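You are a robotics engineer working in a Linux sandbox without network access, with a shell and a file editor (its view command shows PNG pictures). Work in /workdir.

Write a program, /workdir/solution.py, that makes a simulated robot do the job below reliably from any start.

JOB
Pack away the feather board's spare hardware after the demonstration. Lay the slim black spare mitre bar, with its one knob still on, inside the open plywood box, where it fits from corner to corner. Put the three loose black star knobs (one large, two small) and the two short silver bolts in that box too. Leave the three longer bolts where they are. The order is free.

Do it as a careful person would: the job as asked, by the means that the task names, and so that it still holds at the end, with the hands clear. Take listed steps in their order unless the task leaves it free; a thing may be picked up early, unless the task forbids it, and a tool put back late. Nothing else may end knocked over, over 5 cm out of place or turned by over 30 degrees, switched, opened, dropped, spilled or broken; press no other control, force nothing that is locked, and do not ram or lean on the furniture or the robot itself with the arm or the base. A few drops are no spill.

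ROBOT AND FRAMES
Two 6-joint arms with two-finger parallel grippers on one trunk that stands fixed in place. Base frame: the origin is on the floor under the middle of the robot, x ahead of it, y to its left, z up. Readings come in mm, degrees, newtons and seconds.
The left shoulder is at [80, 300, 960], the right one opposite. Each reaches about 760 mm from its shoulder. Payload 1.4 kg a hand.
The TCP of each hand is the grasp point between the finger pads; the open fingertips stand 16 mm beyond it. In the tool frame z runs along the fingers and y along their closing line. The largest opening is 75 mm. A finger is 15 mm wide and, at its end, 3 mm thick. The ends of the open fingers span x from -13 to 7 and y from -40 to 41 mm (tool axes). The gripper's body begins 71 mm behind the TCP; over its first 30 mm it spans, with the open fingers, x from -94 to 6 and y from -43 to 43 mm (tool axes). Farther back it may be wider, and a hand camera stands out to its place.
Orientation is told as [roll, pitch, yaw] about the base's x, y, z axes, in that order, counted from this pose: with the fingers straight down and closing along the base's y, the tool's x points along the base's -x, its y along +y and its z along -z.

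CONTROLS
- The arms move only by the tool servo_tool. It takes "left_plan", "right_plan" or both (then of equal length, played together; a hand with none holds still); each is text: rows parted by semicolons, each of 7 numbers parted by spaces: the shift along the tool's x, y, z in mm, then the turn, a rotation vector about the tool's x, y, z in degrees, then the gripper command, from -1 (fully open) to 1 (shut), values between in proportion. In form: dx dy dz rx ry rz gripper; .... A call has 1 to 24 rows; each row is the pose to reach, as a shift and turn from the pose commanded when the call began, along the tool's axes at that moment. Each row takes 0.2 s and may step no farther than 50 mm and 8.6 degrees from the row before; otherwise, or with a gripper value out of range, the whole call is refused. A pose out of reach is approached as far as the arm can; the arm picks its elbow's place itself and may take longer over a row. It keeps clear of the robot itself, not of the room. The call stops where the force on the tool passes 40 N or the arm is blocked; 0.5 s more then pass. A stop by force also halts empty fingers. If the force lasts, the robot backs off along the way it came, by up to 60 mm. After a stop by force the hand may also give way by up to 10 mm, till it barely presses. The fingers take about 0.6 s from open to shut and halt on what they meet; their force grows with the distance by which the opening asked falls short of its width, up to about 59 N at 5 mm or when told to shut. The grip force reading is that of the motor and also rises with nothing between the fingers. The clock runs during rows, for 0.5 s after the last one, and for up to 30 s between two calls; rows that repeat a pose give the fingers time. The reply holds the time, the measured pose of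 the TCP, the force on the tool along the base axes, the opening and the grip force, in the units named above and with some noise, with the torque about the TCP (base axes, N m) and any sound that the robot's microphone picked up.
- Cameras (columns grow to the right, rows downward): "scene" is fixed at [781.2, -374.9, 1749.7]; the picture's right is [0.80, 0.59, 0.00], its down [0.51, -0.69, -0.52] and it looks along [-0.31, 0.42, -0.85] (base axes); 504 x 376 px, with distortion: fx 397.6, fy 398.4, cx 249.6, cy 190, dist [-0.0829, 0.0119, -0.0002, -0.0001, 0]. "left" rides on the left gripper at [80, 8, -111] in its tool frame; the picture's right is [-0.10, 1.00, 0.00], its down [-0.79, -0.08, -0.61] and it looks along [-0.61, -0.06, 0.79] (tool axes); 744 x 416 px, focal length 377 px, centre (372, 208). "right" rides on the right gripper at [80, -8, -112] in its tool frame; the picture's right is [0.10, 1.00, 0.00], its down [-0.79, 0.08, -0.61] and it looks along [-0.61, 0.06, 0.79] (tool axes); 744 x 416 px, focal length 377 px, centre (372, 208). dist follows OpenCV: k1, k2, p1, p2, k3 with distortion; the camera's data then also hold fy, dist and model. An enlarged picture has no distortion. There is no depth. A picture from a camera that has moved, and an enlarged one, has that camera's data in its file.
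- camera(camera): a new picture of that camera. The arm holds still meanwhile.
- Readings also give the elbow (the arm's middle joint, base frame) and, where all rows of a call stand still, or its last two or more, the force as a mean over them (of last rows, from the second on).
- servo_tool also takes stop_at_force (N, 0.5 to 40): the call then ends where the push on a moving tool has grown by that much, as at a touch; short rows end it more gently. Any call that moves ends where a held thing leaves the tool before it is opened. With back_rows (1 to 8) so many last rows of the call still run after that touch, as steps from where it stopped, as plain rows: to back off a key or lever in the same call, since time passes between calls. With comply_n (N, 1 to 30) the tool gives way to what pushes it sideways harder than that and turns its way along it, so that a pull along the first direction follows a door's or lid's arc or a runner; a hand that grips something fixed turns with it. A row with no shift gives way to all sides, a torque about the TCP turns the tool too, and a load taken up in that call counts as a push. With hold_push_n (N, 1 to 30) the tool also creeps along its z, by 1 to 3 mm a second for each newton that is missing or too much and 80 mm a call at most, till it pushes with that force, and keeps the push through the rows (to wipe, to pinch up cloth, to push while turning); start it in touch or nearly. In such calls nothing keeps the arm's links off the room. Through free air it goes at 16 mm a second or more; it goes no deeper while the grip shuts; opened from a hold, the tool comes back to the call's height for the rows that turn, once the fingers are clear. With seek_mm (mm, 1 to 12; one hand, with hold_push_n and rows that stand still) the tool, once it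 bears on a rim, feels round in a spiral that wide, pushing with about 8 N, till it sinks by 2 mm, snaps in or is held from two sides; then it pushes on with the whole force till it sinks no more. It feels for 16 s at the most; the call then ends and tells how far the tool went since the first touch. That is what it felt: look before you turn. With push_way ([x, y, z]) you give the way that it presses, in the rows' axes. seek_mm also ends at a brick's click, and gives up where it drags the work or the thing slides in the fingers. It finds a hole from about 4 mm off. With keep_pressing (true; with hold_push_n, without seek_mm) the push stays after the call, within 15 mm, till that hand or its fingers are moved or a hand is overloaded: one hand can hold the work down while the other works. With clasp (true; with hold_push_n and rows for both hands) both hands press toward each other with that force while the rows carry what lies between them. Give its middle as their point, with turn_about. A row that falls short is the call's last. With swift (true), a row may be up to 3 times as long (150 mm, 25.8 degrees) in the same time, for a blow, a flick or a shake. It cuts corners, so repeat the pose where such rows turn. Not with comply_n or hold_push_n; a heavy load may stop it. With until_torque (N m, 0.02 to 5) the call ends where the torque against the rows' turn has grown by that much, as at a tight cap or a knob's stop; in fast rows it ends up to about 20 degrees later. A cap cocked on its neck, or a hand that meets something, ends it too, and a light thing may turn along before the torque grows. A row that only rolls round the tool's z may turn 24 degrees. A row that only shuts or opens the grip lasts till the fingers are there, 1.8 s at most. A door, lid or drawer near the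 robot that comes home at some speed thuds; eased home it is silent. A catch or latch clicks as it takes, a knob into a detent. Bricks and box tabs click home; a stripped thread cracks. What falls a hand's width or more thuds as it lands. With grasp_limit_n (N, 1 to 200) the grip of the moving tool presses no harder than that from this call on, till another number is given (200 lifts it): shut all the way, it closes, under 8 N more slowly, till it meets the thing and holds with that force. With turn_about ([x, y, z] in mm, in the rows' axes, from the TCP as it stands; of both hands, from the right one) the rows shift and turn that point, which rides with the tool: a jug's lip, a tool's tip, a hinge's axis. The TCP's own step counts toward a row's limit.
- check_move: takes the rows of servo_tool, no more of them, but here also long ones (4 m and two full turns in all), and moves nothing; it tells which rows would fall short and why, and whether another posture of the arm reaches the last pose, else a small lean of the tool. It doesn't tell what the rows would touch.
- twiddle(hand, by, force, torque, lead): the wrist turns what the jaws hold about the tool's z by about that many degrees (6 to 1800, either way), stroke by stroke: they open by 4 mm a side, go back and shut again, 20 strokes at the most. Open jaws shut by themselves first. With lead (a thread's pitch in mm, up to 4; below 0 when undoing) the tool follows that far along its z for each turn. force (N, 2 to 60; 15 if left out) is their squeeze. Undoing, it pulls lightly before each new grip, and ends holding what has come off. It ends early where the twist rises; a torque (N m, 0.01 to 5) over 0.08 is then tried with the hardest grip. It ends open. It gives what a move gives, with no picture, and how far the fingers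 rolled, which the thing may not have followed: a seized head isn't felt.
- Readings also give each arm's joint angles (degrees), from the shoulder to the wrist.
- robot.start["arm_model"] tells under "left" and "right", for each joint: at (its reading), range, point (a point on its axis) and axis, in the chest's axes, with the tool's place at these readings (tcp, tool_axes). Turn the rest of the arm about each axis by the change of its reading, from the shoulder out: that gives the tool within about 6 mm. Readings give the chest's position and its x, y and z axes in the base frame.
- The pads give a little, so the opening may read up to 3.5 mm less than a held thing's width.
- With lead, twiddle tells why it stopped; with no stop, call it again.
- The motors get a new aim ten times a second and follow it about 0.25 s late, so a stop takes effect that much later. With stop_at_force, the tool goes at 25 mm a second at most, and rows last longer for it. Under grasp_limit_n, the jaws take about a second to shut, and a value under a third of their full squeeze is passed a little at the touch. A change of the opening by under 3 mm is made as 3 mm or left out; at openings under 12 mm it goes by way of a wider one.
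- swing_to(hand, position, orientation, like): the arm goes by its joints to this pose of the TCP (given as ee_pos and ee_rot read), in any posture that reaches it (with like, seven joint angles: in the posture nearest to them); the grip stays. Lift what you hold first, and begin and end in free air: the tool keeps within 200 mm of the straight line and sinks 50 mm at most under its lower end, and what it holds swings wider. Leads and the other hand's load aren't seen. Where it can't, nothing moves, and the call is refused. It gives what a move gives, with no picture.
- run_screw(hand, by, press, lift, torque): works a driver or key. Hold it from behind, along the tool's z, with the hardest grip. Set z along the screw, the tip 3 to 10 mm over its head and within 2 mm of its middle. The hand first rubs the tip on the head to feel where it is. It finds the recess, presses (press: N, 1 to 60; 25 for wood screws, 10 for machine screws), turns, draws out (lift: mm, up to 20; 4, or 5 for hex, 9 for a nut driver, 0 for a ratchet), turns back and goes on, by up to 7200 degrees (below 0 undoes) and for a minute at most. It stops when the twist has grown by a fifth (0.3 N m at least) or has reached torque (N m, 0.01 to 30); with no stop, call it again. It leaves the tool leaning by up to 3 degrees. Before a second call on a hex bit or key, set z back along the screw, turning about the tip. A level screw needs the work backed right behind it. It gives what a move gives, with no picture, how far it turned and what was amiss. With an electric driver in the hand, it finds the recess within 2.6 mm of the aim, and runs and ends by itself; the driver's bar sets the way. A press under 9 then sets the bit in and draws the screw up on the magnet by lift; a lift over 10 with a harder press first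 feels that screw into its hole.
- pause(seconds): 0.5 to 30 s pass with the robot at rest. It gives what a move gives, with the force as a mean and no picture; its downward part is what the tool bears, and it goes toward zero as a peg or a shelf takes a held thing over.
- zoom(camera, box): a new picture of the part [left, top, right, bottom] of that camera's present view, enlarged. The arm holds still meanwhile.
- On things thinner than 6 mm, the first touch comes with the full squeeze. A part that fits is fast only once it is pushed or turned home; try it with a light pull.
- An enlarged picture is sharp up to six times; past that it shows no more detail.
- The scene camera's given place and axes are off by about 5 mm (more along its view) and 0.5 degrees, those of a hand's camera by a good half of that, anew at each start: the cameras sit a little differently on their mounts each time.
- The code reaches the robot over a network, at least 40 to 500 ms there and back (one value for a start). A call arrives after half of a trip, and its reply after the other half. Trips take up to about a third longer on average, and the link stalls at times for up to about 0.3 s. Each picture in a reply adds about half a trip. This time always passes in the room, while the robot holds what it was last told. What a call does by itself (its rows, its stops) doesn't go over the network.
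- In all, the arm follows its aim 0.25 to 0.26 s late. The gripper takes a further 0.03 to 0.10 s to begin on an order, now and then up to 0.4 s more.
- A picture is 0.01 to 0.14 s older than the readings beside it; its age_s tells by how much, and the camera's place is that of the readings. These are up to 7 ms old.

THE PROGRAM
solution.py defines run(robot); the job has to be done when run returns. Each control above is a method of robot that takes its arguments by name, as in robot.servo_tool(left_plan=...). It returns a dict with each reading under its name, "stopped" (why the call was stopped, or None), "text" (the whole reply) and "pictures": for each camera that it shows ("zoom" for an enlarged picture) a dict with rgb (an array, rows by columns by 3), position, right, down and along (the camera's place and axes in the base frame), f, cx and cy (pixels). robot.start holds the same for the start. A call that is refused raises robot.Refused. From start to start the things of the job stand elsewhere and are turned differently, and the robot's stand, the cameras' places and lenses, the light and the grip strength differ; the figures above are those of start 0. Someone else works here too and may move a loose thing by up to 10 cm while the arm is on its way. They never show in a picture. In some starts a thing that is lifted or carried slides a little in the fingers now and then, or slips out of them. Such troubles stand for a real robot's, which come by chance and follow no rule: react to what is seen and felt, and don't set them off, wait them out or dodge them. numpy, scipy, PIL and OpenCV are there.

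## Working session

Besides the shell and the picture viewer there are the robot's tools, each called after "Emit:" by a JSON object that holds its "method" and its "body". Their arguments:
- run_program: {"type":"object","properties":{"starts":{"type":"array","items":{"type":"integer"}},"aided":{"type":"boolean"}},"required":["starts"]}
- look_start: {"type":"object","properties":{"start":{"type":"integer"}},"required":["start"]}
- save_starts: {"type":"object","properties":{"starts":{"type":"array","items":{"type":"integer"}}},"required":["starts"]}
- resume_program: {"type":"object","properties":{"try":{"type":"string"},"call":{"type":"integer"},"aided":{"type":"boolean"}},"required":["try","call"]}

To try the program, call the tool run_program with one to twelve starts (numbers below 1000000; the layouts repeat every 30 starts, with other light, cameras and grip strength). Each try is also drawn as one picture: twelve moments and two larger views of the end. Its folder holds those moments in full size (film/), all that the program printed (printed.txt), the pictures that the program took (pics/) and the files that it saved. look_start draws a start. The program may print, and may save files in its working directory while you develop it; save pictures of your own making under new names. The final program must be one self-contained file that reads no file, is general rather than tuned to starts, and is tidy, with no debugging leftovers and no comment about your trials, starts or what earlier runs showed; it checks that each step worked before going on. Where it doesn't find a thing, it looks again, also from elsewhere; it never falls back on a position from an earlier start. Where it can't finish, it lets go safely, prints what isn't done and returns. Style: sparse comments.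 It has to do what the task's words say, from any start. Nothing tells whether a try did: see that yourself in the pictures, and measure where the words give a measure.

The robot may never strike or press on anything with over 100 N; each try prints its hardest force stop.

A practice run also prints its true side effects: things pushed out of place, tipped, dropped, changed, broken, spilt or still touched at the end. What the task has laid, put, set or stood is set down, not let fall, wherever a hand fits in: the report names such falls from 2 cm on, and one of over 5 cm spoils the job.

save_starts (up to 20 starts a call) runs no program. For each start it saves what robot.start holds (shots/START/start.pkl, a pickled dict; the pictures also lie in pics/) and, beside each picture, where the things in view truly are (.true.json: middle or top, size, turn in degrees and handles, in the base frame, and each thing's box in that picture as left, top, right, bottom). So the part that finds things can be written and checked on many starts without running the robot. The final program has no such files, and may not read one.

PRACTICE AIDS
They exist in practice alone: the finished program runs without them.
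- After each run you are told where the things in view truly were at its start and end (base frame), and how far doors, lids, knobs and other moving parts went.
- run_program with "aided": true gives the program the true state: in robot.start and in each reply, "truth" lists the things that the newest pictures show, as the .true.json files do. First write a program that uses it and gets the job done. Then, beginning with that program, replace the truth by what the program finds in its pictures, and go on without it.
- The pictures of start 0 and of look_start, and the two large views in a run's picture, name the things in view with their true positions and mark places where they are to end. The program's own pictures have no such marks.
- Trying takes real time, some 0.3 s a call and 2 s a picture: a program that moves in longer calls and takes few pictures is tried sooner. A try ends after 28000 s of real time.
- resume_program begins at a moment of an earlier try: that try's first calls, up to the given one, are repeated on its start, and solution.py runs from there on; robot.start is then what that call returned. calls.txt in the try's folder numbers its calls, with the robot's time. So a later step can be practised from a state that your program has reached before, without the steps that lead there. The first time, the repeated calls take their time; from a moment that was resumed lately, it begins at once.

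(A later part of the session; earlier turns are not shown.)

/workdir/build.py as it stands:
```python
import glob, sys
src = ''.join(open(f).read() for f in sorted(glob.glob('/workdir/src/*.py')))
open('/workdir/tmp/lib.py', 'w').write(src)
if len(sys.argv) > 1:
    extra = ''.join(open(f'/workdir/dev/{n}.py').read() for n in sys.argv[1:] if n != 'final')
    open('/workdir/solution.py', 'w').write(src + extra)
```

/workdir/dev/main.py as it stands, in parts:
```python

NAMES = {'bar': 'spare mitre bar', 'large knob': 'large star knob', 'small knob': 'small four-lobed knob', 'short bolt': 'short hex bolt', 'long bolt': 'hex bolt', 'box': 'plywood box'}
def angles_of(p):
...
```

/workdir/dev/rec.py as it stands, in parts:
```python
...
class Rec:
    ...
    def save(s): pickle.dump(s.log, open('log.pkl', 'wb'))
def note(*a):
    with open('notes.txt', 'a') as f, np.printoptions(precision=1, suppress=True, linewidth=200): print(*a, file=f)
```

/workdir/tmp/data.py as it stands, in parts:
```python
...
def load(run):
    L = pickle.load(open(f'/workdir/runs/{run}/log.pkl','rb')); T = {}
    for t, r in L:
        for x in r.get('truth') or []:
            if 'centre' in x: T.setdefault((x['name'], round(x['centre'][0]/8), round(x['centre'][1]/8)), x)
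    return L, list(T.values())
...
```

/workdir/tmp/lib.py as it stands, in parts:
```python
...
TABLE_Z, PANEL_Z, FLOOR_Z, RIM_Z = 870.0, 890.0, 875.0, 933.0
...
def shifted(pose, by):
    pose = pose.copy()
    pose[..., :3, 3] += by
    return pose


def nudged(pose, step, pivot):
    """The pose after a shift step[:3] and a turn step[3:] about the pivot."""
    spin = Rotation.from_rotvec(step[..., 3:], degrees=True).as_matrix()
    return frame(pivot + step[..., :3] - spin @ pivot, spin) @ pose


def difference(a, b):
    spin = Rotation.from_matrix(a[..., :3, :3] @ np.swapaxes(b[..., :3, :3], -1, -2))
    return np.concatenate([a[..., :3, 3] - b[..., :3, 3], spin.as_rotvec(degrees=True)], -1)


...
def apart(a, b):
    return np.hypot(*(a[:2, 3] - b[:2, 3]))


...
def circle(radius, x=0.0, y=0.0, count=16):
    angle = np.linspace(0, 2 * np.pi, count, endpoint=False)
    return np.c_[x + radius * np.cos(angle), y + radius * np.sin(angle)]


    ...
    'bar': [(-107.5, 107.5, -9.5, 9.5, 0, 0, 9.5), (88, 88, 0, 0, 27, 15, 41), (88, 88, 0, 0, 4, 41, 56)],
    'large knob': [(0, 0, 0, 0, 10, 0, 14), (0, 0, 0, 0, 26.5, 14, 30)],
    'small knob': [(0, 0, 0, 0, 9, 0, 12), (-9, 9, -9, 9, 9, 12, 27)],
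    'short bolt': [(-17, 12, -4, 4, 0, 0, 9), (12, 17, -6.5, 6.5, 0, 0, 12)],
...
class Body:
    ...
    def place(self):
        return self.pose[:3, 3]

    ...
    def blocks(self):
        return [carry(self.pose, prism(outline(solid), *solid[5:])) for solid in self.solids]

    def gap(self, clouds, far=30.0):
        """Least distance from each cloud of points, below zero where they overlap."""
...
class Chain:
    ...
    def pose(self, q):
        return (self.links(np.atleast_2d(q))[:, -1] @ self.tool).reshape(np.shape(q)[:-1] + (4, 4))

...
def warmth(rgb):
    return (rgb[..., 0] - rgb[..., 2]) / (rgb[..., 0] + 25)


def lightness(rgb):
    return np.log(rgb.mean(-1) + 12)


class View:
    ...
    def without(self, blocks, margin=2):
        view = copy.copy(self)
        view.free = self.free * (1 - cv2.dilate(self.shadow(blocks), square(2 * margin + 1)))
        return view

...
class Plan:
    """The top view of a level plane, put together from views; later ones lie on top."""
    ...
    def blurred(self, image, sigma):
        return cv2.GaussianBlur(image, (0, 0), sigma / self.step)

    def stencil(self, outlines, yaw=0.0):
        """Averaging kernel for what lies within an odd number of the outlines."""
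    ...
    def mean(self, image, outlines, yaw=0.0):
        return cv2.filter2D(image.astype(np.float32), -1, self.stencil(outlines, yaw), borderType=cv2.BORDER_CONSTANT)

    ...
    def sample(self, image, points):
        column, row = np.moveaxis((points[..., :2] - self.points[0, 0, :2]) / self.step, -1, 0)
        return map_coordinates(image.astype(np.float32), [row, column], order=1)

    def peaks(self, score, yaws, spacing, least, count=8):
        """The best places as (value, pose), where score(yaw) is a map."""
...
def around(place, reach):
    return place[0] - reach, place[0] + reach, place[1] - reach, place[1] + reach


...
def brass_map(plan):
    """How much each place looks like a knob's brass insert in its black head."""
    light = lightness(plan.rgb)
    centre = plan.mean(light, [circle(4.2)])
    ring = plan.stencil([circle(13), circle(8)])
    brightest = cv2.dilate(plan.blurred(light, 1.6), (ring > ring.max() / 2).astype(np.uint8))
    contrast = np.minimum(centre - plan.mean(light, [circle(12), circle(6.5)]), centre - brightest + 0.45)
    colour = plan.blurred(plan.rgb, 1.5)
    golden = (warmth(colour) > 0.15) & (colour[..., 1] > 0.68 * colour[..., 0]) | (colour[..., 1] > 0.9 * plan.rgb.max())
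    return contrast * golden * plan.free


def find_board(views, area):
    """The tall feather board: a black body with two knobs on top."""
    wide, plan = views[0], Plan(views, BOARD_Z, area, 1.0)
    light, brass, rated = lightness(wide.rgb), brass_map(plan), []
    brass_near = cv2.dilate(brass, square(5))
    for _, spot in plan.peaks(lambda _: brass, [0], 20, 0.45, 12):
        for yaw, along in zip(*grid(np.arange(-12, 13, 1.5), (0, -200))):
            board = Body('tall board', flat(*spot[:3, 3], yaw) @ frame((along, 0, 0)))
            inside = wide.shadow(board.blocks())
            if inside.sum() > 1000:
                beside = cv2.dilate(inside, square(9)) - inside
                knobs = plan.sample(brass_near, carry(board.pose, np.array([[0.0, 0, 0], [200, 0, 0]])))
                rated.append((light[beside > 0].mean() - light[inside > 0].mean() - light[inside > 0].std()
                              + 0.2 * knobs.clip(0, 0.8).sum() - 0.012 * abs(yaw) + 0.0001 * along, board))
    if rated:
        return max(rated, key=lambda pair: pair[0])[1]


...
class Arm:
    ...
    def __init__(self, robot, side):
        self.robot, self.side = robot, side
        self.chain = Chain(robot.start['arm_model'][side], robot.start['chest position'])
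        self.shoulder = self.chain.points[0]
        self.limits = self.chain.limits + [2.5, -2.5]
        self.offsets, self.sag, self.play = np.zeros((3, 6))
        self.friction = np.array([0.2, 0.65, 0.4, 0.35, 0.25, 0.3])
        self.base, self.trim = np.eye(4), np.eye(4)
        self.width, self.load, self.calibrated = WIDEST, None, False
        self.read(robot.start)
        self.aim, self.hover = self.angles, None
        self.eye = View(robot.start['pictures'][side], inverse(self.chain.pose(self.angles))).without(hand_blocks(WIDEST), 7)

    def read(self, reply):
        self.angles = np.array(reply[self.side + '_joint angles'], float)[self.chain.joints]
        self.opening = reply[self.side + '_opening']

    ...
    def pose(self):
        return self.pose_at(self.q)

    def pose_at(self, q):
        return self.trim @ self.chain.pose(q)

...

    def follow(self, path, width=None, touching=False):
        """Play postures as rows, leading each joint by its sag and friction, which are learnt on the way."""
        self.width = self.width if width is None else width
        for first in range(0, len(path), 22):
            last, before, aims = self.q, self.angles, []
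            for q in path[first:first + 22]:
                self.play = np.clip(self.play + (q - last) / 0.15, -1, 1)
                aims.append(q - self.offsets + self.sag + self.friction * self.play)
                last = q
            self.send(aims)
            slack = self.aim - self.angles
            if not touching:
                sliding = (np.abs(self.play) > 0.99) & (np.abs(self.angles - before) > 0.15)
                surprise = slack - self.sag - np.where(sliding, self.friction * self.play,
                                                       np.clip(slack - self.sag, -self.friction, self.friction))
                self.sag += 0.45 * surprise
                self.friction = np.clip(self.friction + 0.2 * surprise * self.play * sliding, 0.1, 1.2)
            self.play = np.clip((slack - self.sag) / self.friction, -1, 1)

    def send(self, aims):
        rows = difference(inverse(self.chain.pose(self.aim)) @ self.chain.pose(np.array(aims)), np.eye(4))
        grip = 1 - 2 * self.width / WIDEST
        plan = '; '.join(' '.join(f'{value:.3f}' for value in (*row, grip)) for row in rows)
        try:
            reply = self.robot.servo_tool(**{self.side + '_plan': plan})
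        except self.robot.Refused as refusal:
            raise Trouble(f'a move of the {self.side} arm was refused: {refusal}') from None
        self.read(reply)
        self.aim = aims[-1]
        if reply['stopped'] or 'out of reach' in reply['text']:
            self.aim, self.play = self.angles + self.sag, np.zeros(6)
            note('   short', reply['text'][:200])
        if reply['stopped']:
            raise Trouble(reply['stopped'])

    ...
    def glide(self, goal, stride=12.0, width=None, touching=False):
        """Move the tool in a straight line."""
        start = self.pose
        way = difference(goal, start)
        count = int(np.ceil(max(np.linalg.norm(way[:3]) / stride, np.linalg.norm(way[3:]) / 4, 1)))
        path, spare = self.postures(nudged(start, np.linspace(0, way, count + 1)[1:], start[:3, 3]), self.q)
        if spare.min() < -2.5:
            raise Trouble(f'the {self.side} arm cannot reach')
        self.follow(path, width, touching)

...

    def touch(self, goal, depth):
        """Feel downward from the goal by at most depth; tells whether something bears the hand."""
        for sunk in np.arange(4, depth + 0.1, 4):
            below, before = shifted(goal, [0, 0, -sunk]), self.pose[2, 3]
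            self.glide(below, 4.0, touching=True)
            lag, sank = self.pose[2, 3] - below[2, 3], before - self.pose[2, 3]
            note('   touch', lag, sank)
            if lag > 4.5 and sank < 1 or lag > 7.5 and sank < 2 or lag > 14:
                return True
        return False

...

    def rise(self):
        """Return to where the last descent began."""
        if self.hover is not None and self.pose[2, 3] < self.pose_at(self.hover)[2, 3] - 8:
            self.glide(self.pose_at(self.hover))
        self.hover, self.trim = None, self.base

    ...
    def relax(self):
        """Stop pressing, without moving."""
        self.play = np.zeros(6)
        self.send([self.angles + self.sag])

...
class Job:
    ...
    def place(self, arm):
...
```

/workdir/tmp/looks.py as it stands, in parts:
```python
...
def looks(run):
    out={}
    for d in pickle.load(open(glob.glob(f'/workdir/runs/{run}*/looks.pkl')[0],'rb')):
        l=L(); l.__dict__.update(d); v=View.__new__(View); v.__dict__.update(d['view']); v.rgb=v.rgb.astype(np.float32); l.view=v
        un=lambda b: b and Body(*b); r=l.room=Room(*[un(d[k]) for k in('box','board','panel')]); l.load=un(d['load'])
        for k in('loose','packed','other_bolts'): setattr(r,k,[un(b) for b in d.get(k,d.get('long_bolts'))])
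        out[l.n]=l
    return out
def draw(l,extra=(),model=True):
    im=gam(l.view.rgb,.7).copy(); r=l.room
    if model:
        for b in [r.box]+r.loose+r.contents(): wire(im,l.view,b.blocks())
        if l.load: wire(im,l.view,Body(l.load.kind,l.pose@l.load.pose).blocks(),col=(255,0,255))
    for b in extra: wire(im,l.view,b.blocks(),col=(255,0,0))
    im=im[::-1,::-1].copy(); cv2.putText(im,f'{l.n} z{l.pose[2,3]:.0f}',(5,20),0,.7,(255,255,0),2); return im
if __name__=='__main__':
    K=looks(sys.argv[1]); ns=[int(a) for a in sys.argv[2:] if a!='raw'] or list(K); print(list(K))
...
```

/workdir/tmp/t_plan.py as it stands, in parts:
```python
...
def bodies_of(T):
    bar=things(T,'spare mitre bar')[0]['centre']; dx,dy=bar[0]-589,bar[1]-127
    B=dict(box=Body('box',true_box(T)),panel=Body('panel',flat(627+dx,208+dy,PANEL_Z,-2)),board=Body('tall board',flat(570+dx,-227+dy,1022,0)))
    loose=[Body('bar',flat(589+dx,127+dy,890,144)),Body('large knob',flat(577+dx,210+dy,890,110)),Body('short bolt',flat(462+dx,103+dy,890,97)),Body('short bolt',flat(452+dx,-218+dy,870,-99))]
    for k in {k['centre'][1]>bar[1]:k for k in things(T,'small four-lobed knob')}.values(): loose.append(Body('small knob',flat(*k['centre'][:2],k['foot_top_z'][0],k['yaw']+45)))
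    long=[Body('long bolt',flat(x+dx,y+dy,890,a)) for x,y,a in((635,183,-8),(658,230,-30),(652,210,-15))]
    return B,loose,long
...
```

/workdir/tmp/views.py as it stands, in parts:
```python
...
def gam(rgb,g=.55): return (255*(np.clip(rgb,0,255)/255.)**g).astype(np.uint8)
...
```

```bash
cd /workdir/tmp && python3 - <<'E'
from looks import *
ims=[]
for run,ns in (('017_start9',(72,81)),('017_start22',(127,137,145)),('017_start29',(159,168,186)),('017_start12',(97,))):
    K=looks(run); ks=np.array(list(K))
    for n in ns:
        k=ks[np.abs(ks-n).argmin()]; ims.append(draw(K[k]))
save(ims,3,width=1900)
E
```

```text
(no output)
```

View /workdir/tmp/a.png

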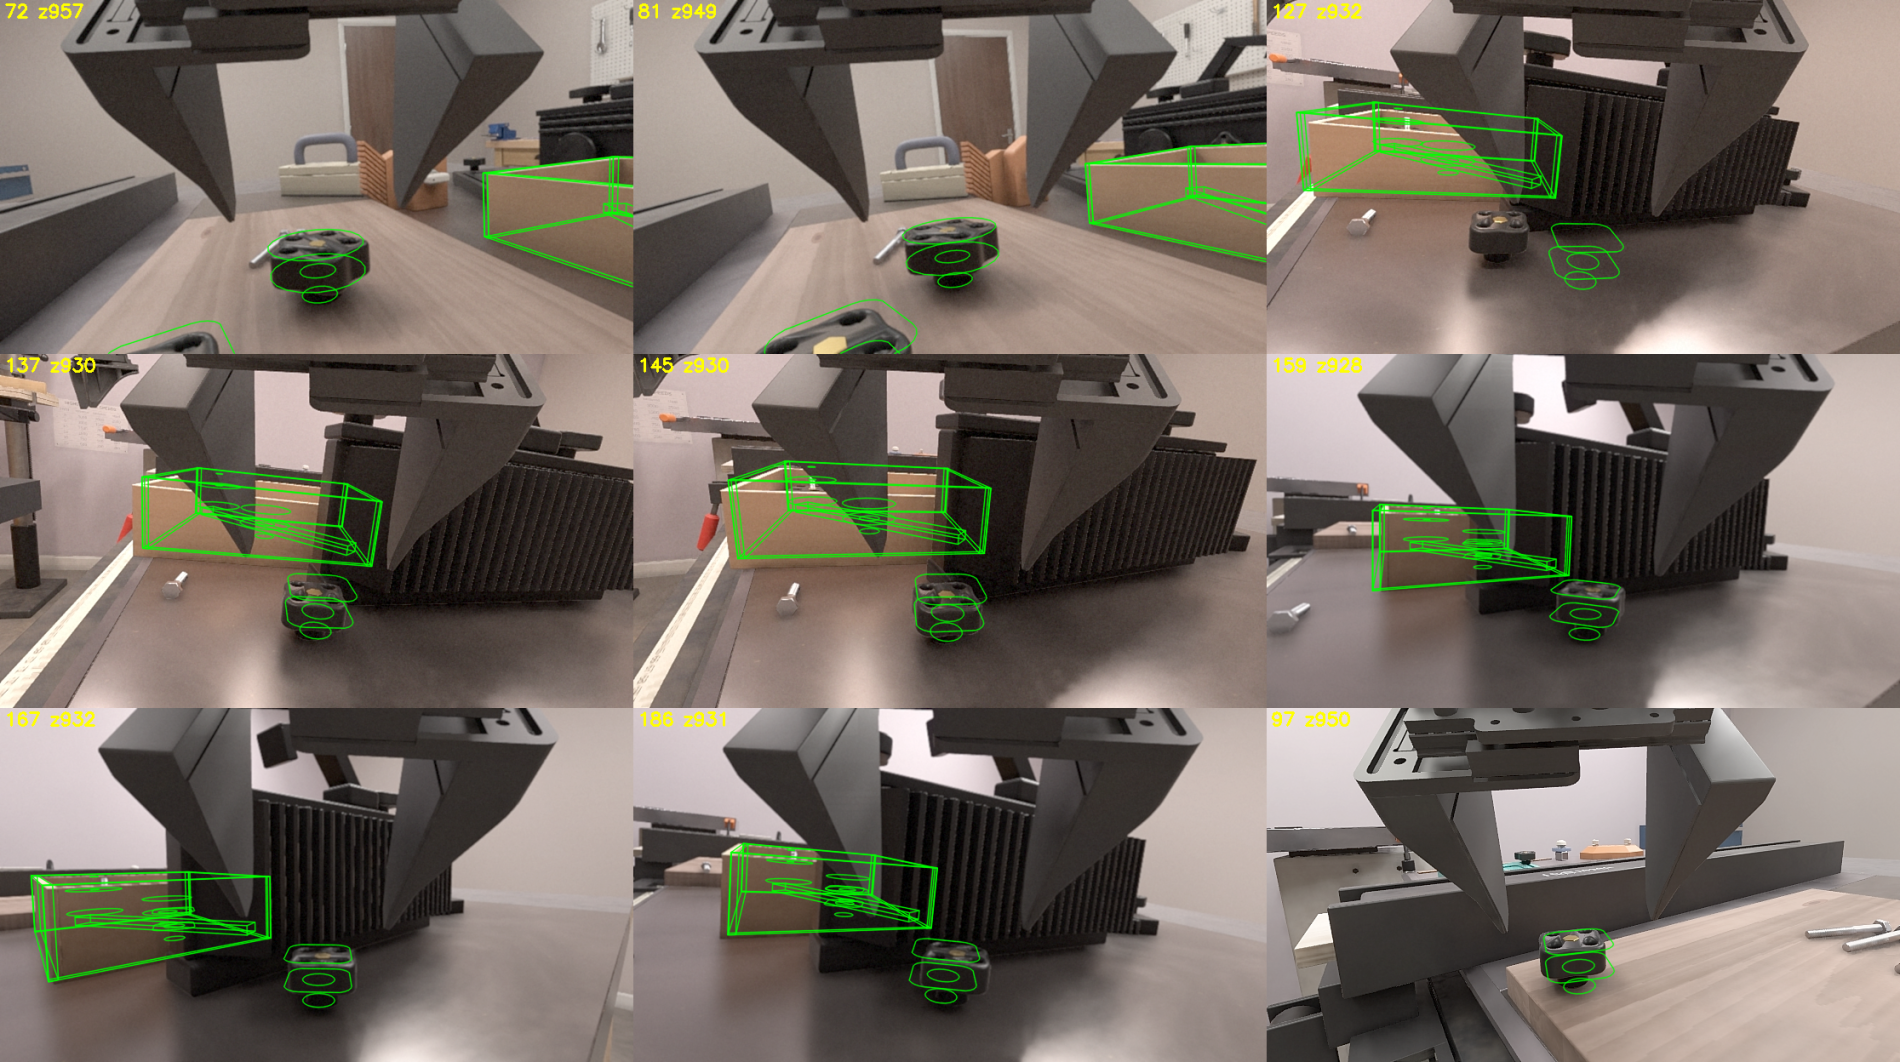

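```bash
cd /workdir/tmp && cat > t30.py <<'E'
from looks import *
import os
NAMES = {'large knob': 'large star knob', 'small knob': 'small four-lobed knob'}
def near_looks(pats=('015','016','017')):
    out=[]
    for p in pats:
        for f in sorted(glob.glob(f'/workdir/runs/{p}*/looks.pkl')):
            run=f.split('/')[-2]
            for n,l in looks(run+'/../'+run).items() if False else looks_exact(run).items():
                if l.load or not l.room.loose: continue
                th=min(l.room.loose,key=lambda b:apart(b.pose,l.pose))
                if 'knob' in th.kind and apart(th.pose,l.pose)<70 and l.pose[2,3]-th.place[2]<85: out.append((run,n,l,th))
    return out
def looks_exact(run):
    import looks as M
    g=glob.glob; glob.glob=lambda p:[f'/workdir/runs/{run}/looks.pkl']
    try: return M.looks(run)
    finally: glob.glob=g
if __name__=='__main__':
    D=near_looks(); print(len(D)); ims=[]
    for run,n,l,th in D:
        p=Plan([l.view],th.place[2]+th.height,around(th.place,40),0.5); im=gam(p.rgb,.7).copy(); cv2.putText(im,f'{run[9:]}:{n}',(2,12),0,.4,(255,255,0),1); ims.append(im)
    save(ims,12)
E
python3 t30.py
```

```text
60
```

View /workdir/tmp/a.png

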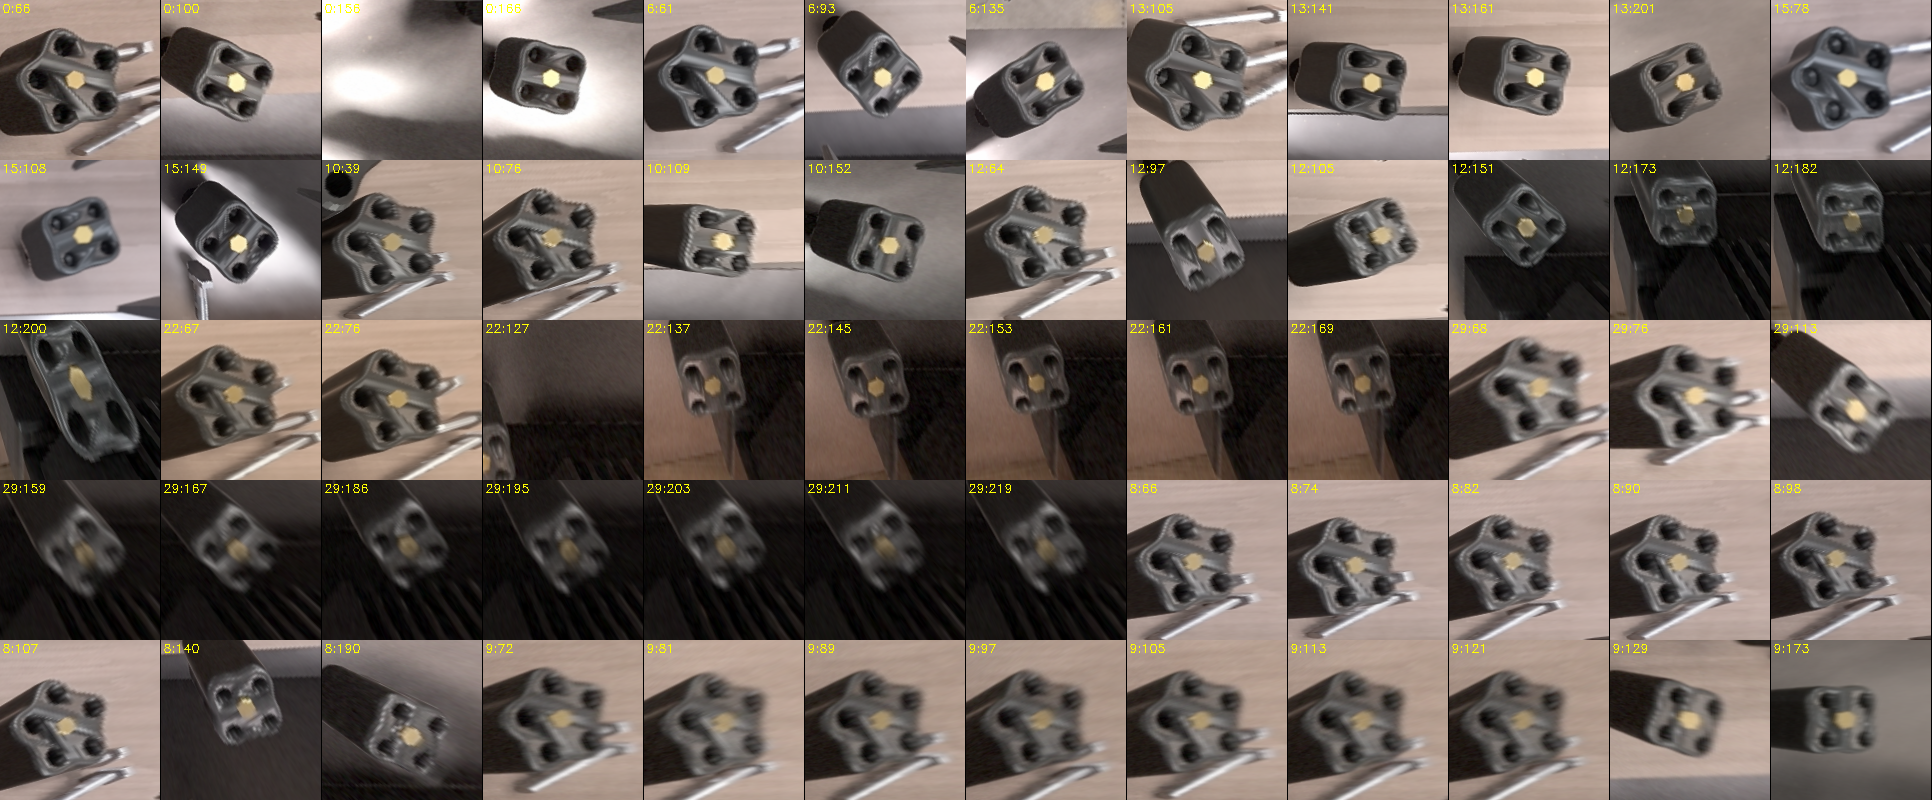

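```bash
cd /workdir/tmp && cat > t31.py <<'E'
from t30 import *
def gold_map(plan):
    yellow = np.log((plan.rgb[..., 1] + 12) / (plan.rgb[..., 2] + 12))
    ring = plan.stencil([circle(13), circle(8)])
    most = cv2.dilate(plan.blurred(yellow, 1.6), (ring > ring.max() / 2).astype(np.uint8))
    c=plan.mean(yellow, [circle(3.6)])
    return c - plan.mean(yellow, [circle(12), circle(6.5)]), c-most
for run,n,l,th in near_looks():
    p=Plan([l.view],th.place[2]+th.height,around(th.place,55),0.8); a,b=gold_map(p); inn=np.linalg.norm(p.points[...,:2]-th.place[:2],axis=-1)<40
    s=lambda m:' '.join(f'{v:.2f}@{apart(q,th.pose):.0f}' for v,q in p.peaks(lambda _:m*inn*p.free,[0],14,-1,2))
    print(run[9:],n,'|',s(a),'|',s(b),'|',s(brass_map(p)))
E
python3 t31.py | column -c 200
```

```text
bash: column: command not found
Exception ignored on flushing sys.stdout:
BrokenPipeError: [Errno 32] Broken pipe
```

```bash
cd /workdir/tmp && python3 t31.py | sed 's/0\././g' | paste - - 
```

```text
0 66 | .39@3 .06@27 | .35@3 .01@35 | .77@2 .42@37	0 100 | .29@3 .05@29 | .26@3 .00@37 | .98@3 .40@20
0 156 | .02@30 .02@29 | .00@29 .00@31 | .36@19 .25@32	0 166 | .30@7 .13@11 | .23@8 .02@30 | .97@6 .45@38
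6 61 | .40@5 .05@32 | .36@5 .00@31 | .71@5 .41@27	6 93 | .37@3 .06@21 | .34@3 .00@22 | 1.07@1 .42@25
6 135 | .38@1 .06@40 | .34@1 .00@35 | 1.12@1 .45@40	13 105 | .36@3 .06@23 | .31@2 .01@36 | 1.02@2 .38@40
13 141 | .37@2 .04@24 | .33@2 .01@28 | 1.10@2 .43@23	13 161 | .36@3 .04@35 | .32@4 .00@38 | 1.10@3 .38@24
13 201 | .37@3 .01@25 | .32@2 .00@26 | .96@3 .39@32	15 78 | .45@3 .04@22 | .41@3 .00@32 | .86@3 -.00@78
15 108 | .45@3 .03@22 | .41@3 .00@37 | .96@3 .16@40	15 149 | .36@2 .03@20 | .32@2 .01@20 | 1.23@2 .51@21
10 39 | .33@5 .05@32 | .30@5 .00@29 | .47@5 .43@33	10 76 | .33@6 .05@35 | .28@6 .00@35 | .59@7 .42@40
10 109 | .29@1 .05@27 | .22@1 .00@39 | .85@1 .43@31	10 152 | .36@3 .04@24 | .32@3 .00@23 | 1.02@4 -.00@78
12 64 | .33@3 .04@30 | .29@3 .00@37 | .56@3 .47@40	12 97 | .33@6 .04@40 | .29@6 .01@40 | .61@5 .54@39
12 105 | .29@5 .03@20 | .23@6 .01@36 | .65@7 .42@24	12 151 | .33@7 .06@24 | .29@6 .01@24 | .84@6 -.00@78
12 173 | .33@13 .04@32 | .30@13 .01@33 | .59@14 .16@40	12 182 | .31@9 .04@27 | .26@9 .01@26 | .56@11 .14@40
12 200 | .38@9 .05@32 | .13@9 .02@32 | .65@9 -.00@78	22 67 | .36@5 .05@22 | .31@5 .00@24 | .53@5 .46@35
22 76 | .39@3 .06@24 | .35@2 .01@33 | .60@3 .45@34	22 127 | .06@31 .05@21 | .01@16 .01@37 | .30@28 .18@32
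22 137 | .35@10 .06@25 | .32@9 .02@25 | .33@9 .31@38	22 145 | .37@8 .07@39 | .34@8 .01@32 | .40@8 .23@19
22 153 | .36@11 .05@31 | .32@11 .01@33 | .34@10 .23@16	22 161 | .35@9 .06@35 | .31@9 .02@37 | .37@9 .28@28
22 169 | .35@9 .08@31 | .31@9 .00@36 | .36@8 .28@36	29 68 | .31@8 .05@28 | .26@9 .01@29 | .51@7 .47@38
29 76 | .31@3 .05@32 | .25@3 .01@32 | .58@3 .43@36	29 113 | .29@5 .05@28 | .22@5 .01@34 | .77@5 .43@33
29 159 | .26@4 .05@40 | .17@3 .01@40 | .38@4 -.00@78	29 167 | .27@6 .05@29 | .19@5 .03@30 | .61@7 -.00@78
29 186 | .29@8 .05@18 | .23@7 .01@35 | .50@8 -.00@78	29 195 | .28@6 .05@32 | .21@5 .01@35 | .42@10 -.00@78
29 203 | .28@7 .04@27 | .21@6 .01@28 | .50@7 -.00@78	29 211 | .28@7 .05@35 | .20@6 .01@35 | .42@8 -.00@78
29 219 | .28@5 .05@39 | .19@5 .02@36 | .43@6 -.00@78	8 66 | .30@8 .04@33 | .27@7 .00@34 | .54@7 .39@39
8 74 | .30@7 .05@36 | .26@7 .00@40 | .52@8 .39@40	8 82 | .28@9 .04@25 | .23@8 .00@23 | .51@9 .42@39
8 90 | .29@6 .04@35 | .25@5 .00@26 | .53@7 .39@40	8 98 | .31@8 .05@35 | .27@8 .00@28 | .54@8 .40@40
8 107 | .31@7 .05@27 | .26@7 .00@29 | .60@9 .42@40	8 140 | .35@7 .05@31 | .30@7 .01@27 | .65@6 .39@40
8 190 | .28@9 .05@33 | .21@9 .01@33 | .78@10 -.00@78	9 72 | .32@2 .05@31 | .26@2 .01@40 | .49@2 .40@39
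9 81 | .27@1 .04@35 | .20@0 .01@35 | .43@3 .38@35	9 89 | .30@2 .04@23 | .25@2 .01@36 | .47@4 .38@39
9 97 | .30@2 .05@28 | .24@2 .00@35 | .50@5 .40@39	9 105 | .31@4 .05@37 | .26@3 .01@37 | .48@5 .38@39
9 113 | .30@3 .05@23 | .24@3 .01@28 | .48@5 .40@40	9 121 | .28@4 .04@34 | .23@3 .00@32 | .45@5 .39@40
9 129 | .30@1 .05@27 | .22@1 .01@39 | .71@0 .43@37	9 173 | .34@4 .03@26 | .28@4 .00@27 | .73@2 -.00@78
```

```bash
cd /workdir/tmp && cat t8.py; echo ------; cat t11.py; ls /workdir/shots | wc -l; ls /workdir/runs | tr '\n' ' '
```

```text
from data import *
from t_plan import bodies_of
import time
S=pickle.load(open('/workdir/tmp/scenes.pkl','rb'))
def near(b,cands):
    c=min(cands,key=lambda c:apart(c.pose,b.pose)); return c if apart(c.pose,b.pose)<12 else None
for n,wide,tiles,T in S:
    B,loose,long=bodies_of(T); t0=time.time()
    box=B['box']; k=B['board'].place; hide=[np.vstack(box.blocks())]+B['board'].blocks()
    area=(k[0]-140,k[0]+160,k[1]-190,k[1]+570)
    bars=find_bars([wide.without(hide)],PANEL_Z,area)
    hide+=loose[0].blocks()
    on=lambda b:(B['panel'].gap(b.place[None,None]*[1,1,0]+[0,0,880.])[0]<5)==(b.place[2]>880)
    V=[v.without(hide) for v in [wide]+tiles]
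    knobs=[(v,b) for z in(TABLE_Z,PANEL_Z) for v,b in find_knobs(V,z,area) if on(b)]; t1=time.time()
    s=f'{n} bars {[round(float(v),2) for v,b in bars]} K:'
    for v,b in knobs:
        c=near(b,loose); s+=f" {v:.2f}{b.kind[0]}"+(f"({b.holes[0]:.2f},{b.holes[1]:.2f}){'' if c.kind==b.kind else '!!'}{wrap(yaw_of(b.pose)-yaw_of(c.pose),72 if c.kind[0]=='l' else 90):.0f}" if c else f"FALSE{(b.place-k)[:2]}")
    V=[v.without(sum((b.blocks() for _,b in knobs),[]),3) for v in V]
    bolts=[(v,b) for z in(TABLE_Z,PANEL_Z) for v,b in find_bolts(V,z,area) if on(b)]
    s+=' B:'
    for v,b in sorted(bolts,key=lambda x:-x[0])[:5]:
        c=near(b,loose); s+=f" {v:.2f}"+(f"ok{(b.place-c.place)[:2].round()}{wrap(yaw_of(b.pose)-yaw_of(c.pose),360):.0f}" if c else f"F{(b.place-k)[:2].round()}")
    print(s,'%.0f %.0f'%(t1-t0,time.time()-t1),flush=True)
------
from views import *
from t_plan import bodies_of
import sys
from multiprocessing import Pool
def near(b,cands):
    c=min(cands,key=lambda c:apart(c.pose,b.pose)); return c if apart(c.pose,b.pose)<12 else None
def sets():
    for n,wide,tiles,T in pickle.load(open('scenes.pkl','rb')): yield f'S{n}',[wide]+tiles,T
    for run,(V,T) in hands().items():
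        for t,v,p in V:
            if 'survey' in t or 'bolt' in t: yield f'{run[9:]}{t[0]}{t.split(":")[1][:2]}',[v],T
def one(a):
    name,V,T=a; out=[]
    B,loose,long=bodies_of(T); box=B['box']; k=B['board'].place
    hide=[np.vstack(box.blocks())]+B['board'].blocks()+sum((b.blocks() for b in loose if 'bolt' not in b.kind),[])
    if len(V)==1: hide+=sum((b.blocks() for b in long),[])
    V=[v.without(hide,4) for v in V]
    area=(k[0]-140,k[0]+160,k[1]-190,k[1]+570)
    if len(V)==1: area=area[:2]+((k[1]+250,area[3]) if 'l' in name[:3] else (area[2],k[1]+200))
    on=lambda b:(B['panel'].gap(b.place[None,None]*[1,1,0]+[0,0,880.])[0]<5)==(b.place[2]>880)
    for v,b in [(v,b) for z in(TABLE_Z,PANEL_Z) for v,b in find_bolts(V,z,area) if on(b)]:
        c=near(b,loose if b.kind[0]=='s' else long)
        if b.kind[0]=='l':
            if c and name[0]=='S': print(round(v,2),end=' ')
            if c: continue
        pl=Plan(V,b.place[2]+4.5,around(b.place,35),.5); im=gam(pl.rgb,.8); im[~pl.free]//=2
        for p in carry(b.pose,np.array([[-20,0,0],[20,6,0],[20,-6,0.]])): cv2.circle(im,tuple(np.rint((p-b.place)[:2]*2+70).astype(int)),1,(255,0,0),-1)
        cv2.putText(im,f'{name} {v:.2f}{b.kind[0]}',(2,12),0,.45,(0,255,0) if c else (255,255,0)); out.append((v,c is not None,im))
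    return out
if __name__=='__main__':
    R=sum((one(a) for a in sets()),[])
    good=sorted([r for r in R if r[1]],key=lambda r:r[0]); bad=sorted([r for r in R if not r[1]],key=lambda r:-r[0])
    print(len(good),[round(r[0],2) for r in good]); print([round(r[0],2) for r in bad[:40]])
    save([r[2] for r in good[:28]+bad[:56]],14)
40
002_start1 004_start0 005_start13 006_start0 006_start6 006_start7 007_start6 008_start1 008_start10 008_start13 008_start15 008_start29 008_start5 009_start0 009_start2 010_start0 010_start11 010_start12 010_start14 010_start2 010_start22 010_start3 010_start4 010_start6 010_start7 010_start8 010_start9 011_start0 012_start0 013_start0 014_start0 015_start0 015_start6 016_start10 016_start12 016_start13 016_start15 016_start22 016_start29 016_start8 016_start9 017_start10 017_start12 017_start22 017_start29 017_start8 017_start9 
```

```bash
cd /workdir && python3 - <<'E'
import re,glob
for f in sorted(glob.glob('runs/017*/notes.txt'))+sorted(glob.glob('runs/015*/notes.txt')):
    print('==',f.split('/')[1]); line=''
    for l in open(f):
        l=re.sub(r'^\[\d+\] *','',l.strip()); w=l.split()
        if not w: continue
        if w[0] in('grasp','placing'):
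            if 't' in line[8:] and ('bolt' in line or 'bar' in line): print(line)
            line=f'{w[0][0]} {w[1][:3]}{w[2][:4] if w[1]!="bar" else ""}: '
        elif w[0]=='lower': line+='L%s '%re.findall(r'-?\d+\.?\d*',l)[-1]
        elif w[0]=='touch': line+='t%.0f/%.0f '%(float(w[1]),float(w[2]))
        elif w[0] in('touched','down'): line+='=> %s '%re.findall(r'-?\d+\.?\d*',l)[:3]
    print(line)
E
```

```text
== 017_start10
g bar: L7.2 t-0/11 t6/-2 
g bar: L0.4 L2.8 L2.1 t3/6 t6/1 => ['3.4', '0.1', '-0.6'] 
p bar: L3.6 L-1.7 L9.3 t7/7 t3/8 L1.3 t4/4 t8/0 => ['4.1', '-1.2', '-0.'] 
g shobolt: L-0.2 L-0.7 t2/4 t7/-0 => ['-0.8', '1.5', '-1.2'] 
p shobolt: L1.6 L0.6 L2.1 L2.2 L3.5 t3/7 => ['0.9', '1.6', '-1.'] 
g shobolt: L0.9 L1. t3/5 t7/0 => ['1.5', '-1.9', '-0.6'] 
p shobolt: L1. L4.3 L1.9 L3.7 L3.2 t10/0 => ['2.5', '1.1', '5.8'] 
== 017_start12
g bar: L-0.9 L0.4 t4/3 t9/-1 => ['2.3', '2.6', '1.8'] 
p bar: L0.8 L4. L3.1 L4.2 t3/9 t8/-1 => ['2.4', '-0.5', '0.1'] 
g shobolt: L-0.4 L-0.7 t6/1 => ['-2.8', '2.', '2.3'] 
p shobolt: L0.1 L3.7 L1.6 L0.9 t4/4 => ['-0.2', '-1.5', '-0.3'] 
g shobolt: L-0.1 L1.3 t2/6 t4/2 t8/-0 => ['-0.4', '-1.4', '-3.4'] 
p shobolt: L0.3 L2.3 L-7.3 L2.9 L4.1 t-2/14 => ['0.1', '-1.3', '-6.5'] 
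== 017_start22
g bar: L0.9 L0.6 L1.6 t4/4 t3/5 t7/0 => ['2.7', '0.1', '-4.3'] 
p bar: L1. L2.9 L4.4 L5.2 t7/5 t5/6 t9/1 => ['0.5', '0.5', '-3.3'] 
g smaknob: 
== 017_start29
g bar: L-2.9 L-0.9 L-0. t6/1 => ['2.3', '1.9', '4.'] 
p bar: L5.1 L6.6 t2/9 t3/3 L7.1 t-1/12 t-0/3 L-1.1 t3/3 t6/0 => ['1.3', '-1.5', '-1.6'] 
g smaknob: 
== 017_start8
g bar: L-0.1 L-0.3 L1. t1/7 t4/0 t8/0 => ['5.3', '1.', '-2.9'] 
p bar: L0. L4.2 L3.2 L3. t1/9 t6/-0 => ['1.5', '0.2', '-2.4'] 
g shobolt: L3.7 L3.2 t2/9 t5/0 => ['0.4', '1.', '-1.9'] 
p shobolt: L-1.6 L-6.7 L-3.1 L-2.5 L-4.6 t1/1 => ['-0.2', '-0.6', '-2.5'] 
g shobolt: L-2.1 L-0.4 t3/4 t6/1 => ['-0.7', '-0.1', '-1.4'] 
p shobolt: L6.3 L4.6 L1.2 L1. t3/5 => ['0.1', '0.5', '-0.8'] 
== 017_start9
g bar: L0.3 L0.3 L-0.5 t4/3 t6/2 t9/1 => ['5.6', '0.7', '-1.3'] 
p bar: L-0.8 L1.3 L5. L-0.3 L1.9 t4/5 t5/3 t9/1 => ['3.8', '-1.6', '-3.4'] 
p smaknob: L3.1 L1. L-0.1 L-2.7 L1.2 t4/4 t7/1 => ['3.', '2.4', '-0.6'] 
== 015_start0
g bar: L-2.2 L-0.6 t1/6 t5/-0 => ['0.4', '1.2', '-3.'] 
p bar: L-3.1 L-4.4 L0.1 L-0.2 t2/5 t4/1 t8/-0 => ['1.3', '-0.7', '-3.6'] 
g shobolt: L-0.7 L-1.6 t1/5 t5/0 => ['-3.1', '1.9', '-2.6'] 
p shobolt: L-0.9 L-2.8 L-4.6 L-5.6 t-0/2 => ['-1.3', '0.5', '-4.5'] 
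g shobolt: L1.1 L1. t1/7 t2/4 t5/0 => ['0.4', '0.1', '-5.4'] 
p shobolt: L-4. L-2.4 L-2.3 L-0.3 L-1.2 t1/5 => ['-0.3', '0.1', '-3.1'] 
== 015_start6
g bar: L1.3 L-1.2 L1.5 t3/5 t7/1 => ['1.8', '-0.6', '-0.7'] 
p bar: L1.3 L4.1 L2.9 L-1.4 t2/3 t6/1 => ['0.5', '-0.5', '-2.4'] 
g shobolt: L1.3 L1.7 t2/7 t6/0 => ['-0.8', '0.1', '-1.8'] 
p shobolt: L4.7 L-0.7 L2.8 L6.6 t4/10 => ['-0.8', '-0.8', '-0.3'] 
g shobolt: L2. L2.7 t3/6 t8/-0 => ['0.3', '1.5', '0.2'] 
p shobolt: L0.2 L-2.4 L-1.2 L-1.5 L2.9 t2/8 => ['-0.', '0.3', '-2.'] 
```

```bash
cd /workdir && python3 - <<'E'
import re
def sub(path, old, new, count=1):
    s=open(path).read(); assert s.count(old)>=1, (path, old[:60]); open(path,'w').write(s.replace(old,new) if count==0 else s.replace(old,new,count))
A='src/c_arm.py'
sub(A,"self.aim, self.hover = self.angles, None","self.aim, self.asked, self.hover = self.angles, self.angles, None")
s=open(A).read()
a=s.index("    def follow("); b=s.index("    def send(")
s=s[:a]+'''    def follow(self, path, width=None, steady=False):
        """Play postures as rows, leading each joint by its sag and friction, which are learnt on the way.

        A steady move may meet something: it goes on from the posture last asked for and learns nothing.
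        """
        self.width = self.width if width is None else width
        for first in range(0, len(path), 22):
            self.asked, before, aims = self.asked if steady else self.q, self.angles, []
            for q in path[first:first + 22]:
                self.play = np.clip(self.play + (q - self.asked) / 0.15, -1, 1)
                aims.append(q - self.offsets + self.sag + self.friction * self.play)
                self.asked = q
            self.send(aims)
            if not steady:
                slack = self.aim - self.angles
                sliding = (np.abs(self.play) > 0.99) & (np.abs(self.angles - before) > 0.15)
                surprise = slack - self.sag - np.where(sliding, self.friction * self.play,
                                                       np.clip(slack - self.sag, -self.friction, self.friction))
                self.sag += 0.45 * surprise
                self.friction = np.clip(self.friction + 0.2 * surprise * self.play * sliding, 0.1, 1.2)
                self.play = np.clip((slack - self.sag) / self.friction, -1, 1)

'''+s[b:]
a=s.index("    def touch("); b=s.index("    def rise(")
s=s[:a]+'''    def step_down(self, goal):
        """Tells by how much the hand fell short of the step."""
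        lag = self.pose[2, 3] - self.pose_at(self.asked)[2, 3]
        self.glide(goal, 6.0, steady=True)
        note('   step', difference(self.pose, goal)[:3], self.pose[2, 3] - goal[2, 3] - lag)
        return self.pose[2, 3] - goal[2, 3] - lag

    def touch(self, depth):
        """Feel downward by at most depth; tells whether something bears the hand."""
        behind = 0
        for _ in range(depth // 4):
            missed = self.step_down(shifted(self.pose_at(self.asked), [0, 0, -4]))
            behind = max(behind + missed, 0)
            if behind > 5 and missed > 2.5 or behind > 11:
                return True
        return False

    def lower(self, goal, beyond=0):
        """Go down to the goal in steps and feel beyond it; tells whether something bears the hand."""
        start = self.pose_at(self.asked)
        count = int(np.ceil(np.linalg.norm(goal[:3, 3] - start[:3, 3]) / 16))
        for share in np.linspace(0, 1, count + 1)[1:]:
            if self.step_down(nudged(start, share * difference(goal, start), start[:3, 3])) > 6 and self.touch(8):
                return True
        return self.touch(beyond)

'''+s[b:]
open(A,'w').write(s)
sub(A,"self.aim, self.play = self.angles + self.sag, np.zeros(6)","self.aim, self.asked, self.play = self.angles + self.sag, self.q, np.zeros(6)")
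sub(A,"""width=None, touching=False):
        \"\"\"Move the tool in a straight line.\"\"\"
        start = self.pose
""","""width=None, steady=False):
        \"\"\"Move the tool in a straight line.\"\"\"
        start = self.pose_at(self.asked) if steady else self.pose
""")
sub(A,"self.follow(path, width, touching)","self.follow(path, width, steady)")
sub(A,"""        self.play = np.zeros(6)
        self.send([self.angles + self.sag])""","""        self.asked, self.play = self.q, np.zeros(6)
        self.send([self.angles + self.sag])""")

F='src/bb_find.py'
s=open(F).read()
a=s.index("    colour = plan.blurred(plan.rgb, 1.5)"); b=s.index("def find_board")
s=s[:a]+'''    colour = plan.blurred(plan.rgb, 1.5)
    golden = (warmth(colour) > 0.15) & (colour[..., 1] > 0.68 * colour[..., 0]) | (colour[..., 1] > 0.9 * plan.rgb.max())
    yellow = np.log((plan.rgb[..., 1] + 12) / (plan.rgb[..., 2] + 12))
    tint = plan.mean(yellow, [circle(3.6)]) - plan.mean(yellow, [circle(12), circle(6.5)])
    return (0.5 * contrast * golden + 2 * tint) * plan.free


'''+s[b:]
open(F,'w').write(s)
E
python3 build.py && cd tmp && cat > t32.py <<'E'
from t30 import *
from t_plan import bodies_of
import lib
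def parts(plan):
    light = lightness(plan.rgb); centre = plan.mean(light, [circle(4.2)]); ring = plan.stencil([circle(13), circle(8)])
    brightest = cv2.dilate(plan.blurred(light, 1.6), (ring > ring.max() / 2).astype(np.uint8))
    contrast = np.minimum(centre - plan.mean(light, [circle(12), circle(6.5)]), centre - brightest + 0.45)
    colour = plan.blurred(plan.rgb, 1.5)
    golden = (warmth(colour) > 0.15) & (colour[..., 1] > 0.68 * colour[..., 0]) | (colour[..., 1] > 0.9 * plan.rgb.max())
    yellow = np.log((plan.rgb[..., 1] + 12) / (plan.rgb[..., 2] + 12))
    return contrast*golden, plan.mean(yellow, [circle(3.6)]) - plan.mean(yellow, [circle(12), circle(6.5)])
for n,wide,tiles,T in pickle.load(open('scenes.pkl','rb')):
    B,loose,long=bodies_of(T); box=B['box']; k=B['board'].place; hide=[np.vstack(box.blocks())]+B['board'].blocks()+loose[0].blocks()
    area=(k[0]-160,k[0]+160,k[1]-190,k[1]+570); s=f'{n}:'
    on=lambda p:(B['panel'].gap(p[None,None]*[1,1,0]+[0,0,880.])[0]<5)
    for name,V in (('T',[wide]+tiles),('W',[wide])):
        V=[v.without(hide) for v in V]; s+=' '+name
        for z in (TABLE_Z,PANEL_Z):
            p=Plan(V,z+28.5,area,.8); m=brass_map(p); a,b=parts(p)
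            for v,q in p.peaks(lambda _:m,[0],30,.36):
                if on(q[:3,3])!=(z>880): continue
                ok=min(apart(q,t.pose) for t in loose if 'knob' in t.kind)<14
                s+=f" {'' if ok else 'F'}{v:.2f}({p.sample(a,q[None,:3,3])[0]:.1f},{p.sample(b,q[None,:3,3])[0]:.2f})".replace('0.','.')
    print(s)
E
python3 t32.py
```

```text
1: T 1.27(.8,.43) 1.29(.9,.41) 1.20(.7,.41) W .58(.7,.12) .68(.9,.12) .57(.7,.11)
10: T 1.11(.8,.36) 1.52(1.2,.47) 1.51(1.2,.46) W .47(.7,.05) F.38(.4,.09) .99(1.1,.21) .98(1.2,.20)
13: T .72(.4,.25) 1.49(1.2,.45) 1.45(1.1,.45) W .86(1.0,.18) .81(.9,.17)
15: T 1.27(1.2,.33) 1.14(.6,.42) 1.11(.6,.40) W 1.07(1.2,.22) .55(.5,.14) .48(.5,.10)
29: T .91(.7,.28) 1.50(1.1,.47) 1.45(1.1,.45) W 1.01(1.1,.23) .99(1.1,.22)
5: T 1.25(.9,.39) 1.56(1.2,.47) 1.51(1.2,.47) W .55(.7,.09) 1.04(1.1,.24) .96(1.2,.19)
0: T 1.49(1.2,.45) 1.28(.8,.44) 1.25(.8,.43) W .96(1.1,.21) .69(.7,.16) .62(.7,.14)
11: T 1.20(.7,.42) 1.53(1.2,.47) 1.47(1.1,.47) W .64(.7,.15) 1.11(1.1,.27) 1.03(1.0,.26)
12: T 1.36(1.2,.38) 1.37(1.1,.42) 1.34(1.2,.38) W .81(1.0,.15) .69(1.0,.11) .60(.9,.06)
14: T .43(.2,.17) 1.40(1.0,.45) 1.34(1.1,.40) W 1.09(1.1,.28) 1.05(1.0,.28)
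2: T 1.60(1.4,.46) 1.40(1.1,.44) 1.39(1.0,.44) W 1.05(1.2,.24) .74(.9,.15) .67(.9,.12)
22: T 1.33(1.1,.40) F.37(.4,.08) F.37(.4,.09) .99(.6,.35) .96(.6,.32) W .76(1.0,.14) .36(.4,.07)
3: T 1.56(1.3,.45) F.46(.0,.23) 1.20(1.2,.31) 1.12(1.2,.27) W .93(1.2,.17) .76(1.1,.11) .73(1.1,.09)
4: T 1.38(1.2,.38) 1.46(1.2,.43) 1.42(1.2,.42) W .83(1.1,.13) 1.10(1.2,.26) 1.09(1.2,.25)
6: T 1.21(.8,.40) 1.42(1.0,.45) 1.37(1.0,.44) W .79(.9,.18) 1.09(1.0,.29) 1.06(1.1,.27)
7: T 1.23(.8,.41) 1.51(1.1,.47) 1.45(1.0,.48) W .53(.6,.10) .98(1.0,.23) .90(.9,.22)
8: T 1.50(1.2,.46) 1.21(.8,.40) 1.20(.8,.40) W 1.05(1.1,.25) .67(.8,.14) .60(.8,.10)
9: T 1.27(.8,.44) 1.35(1.0,.43) 1.27(.8,.42) W .79(.8,.20) .87(.9,.20) .76(.8,.18)
```

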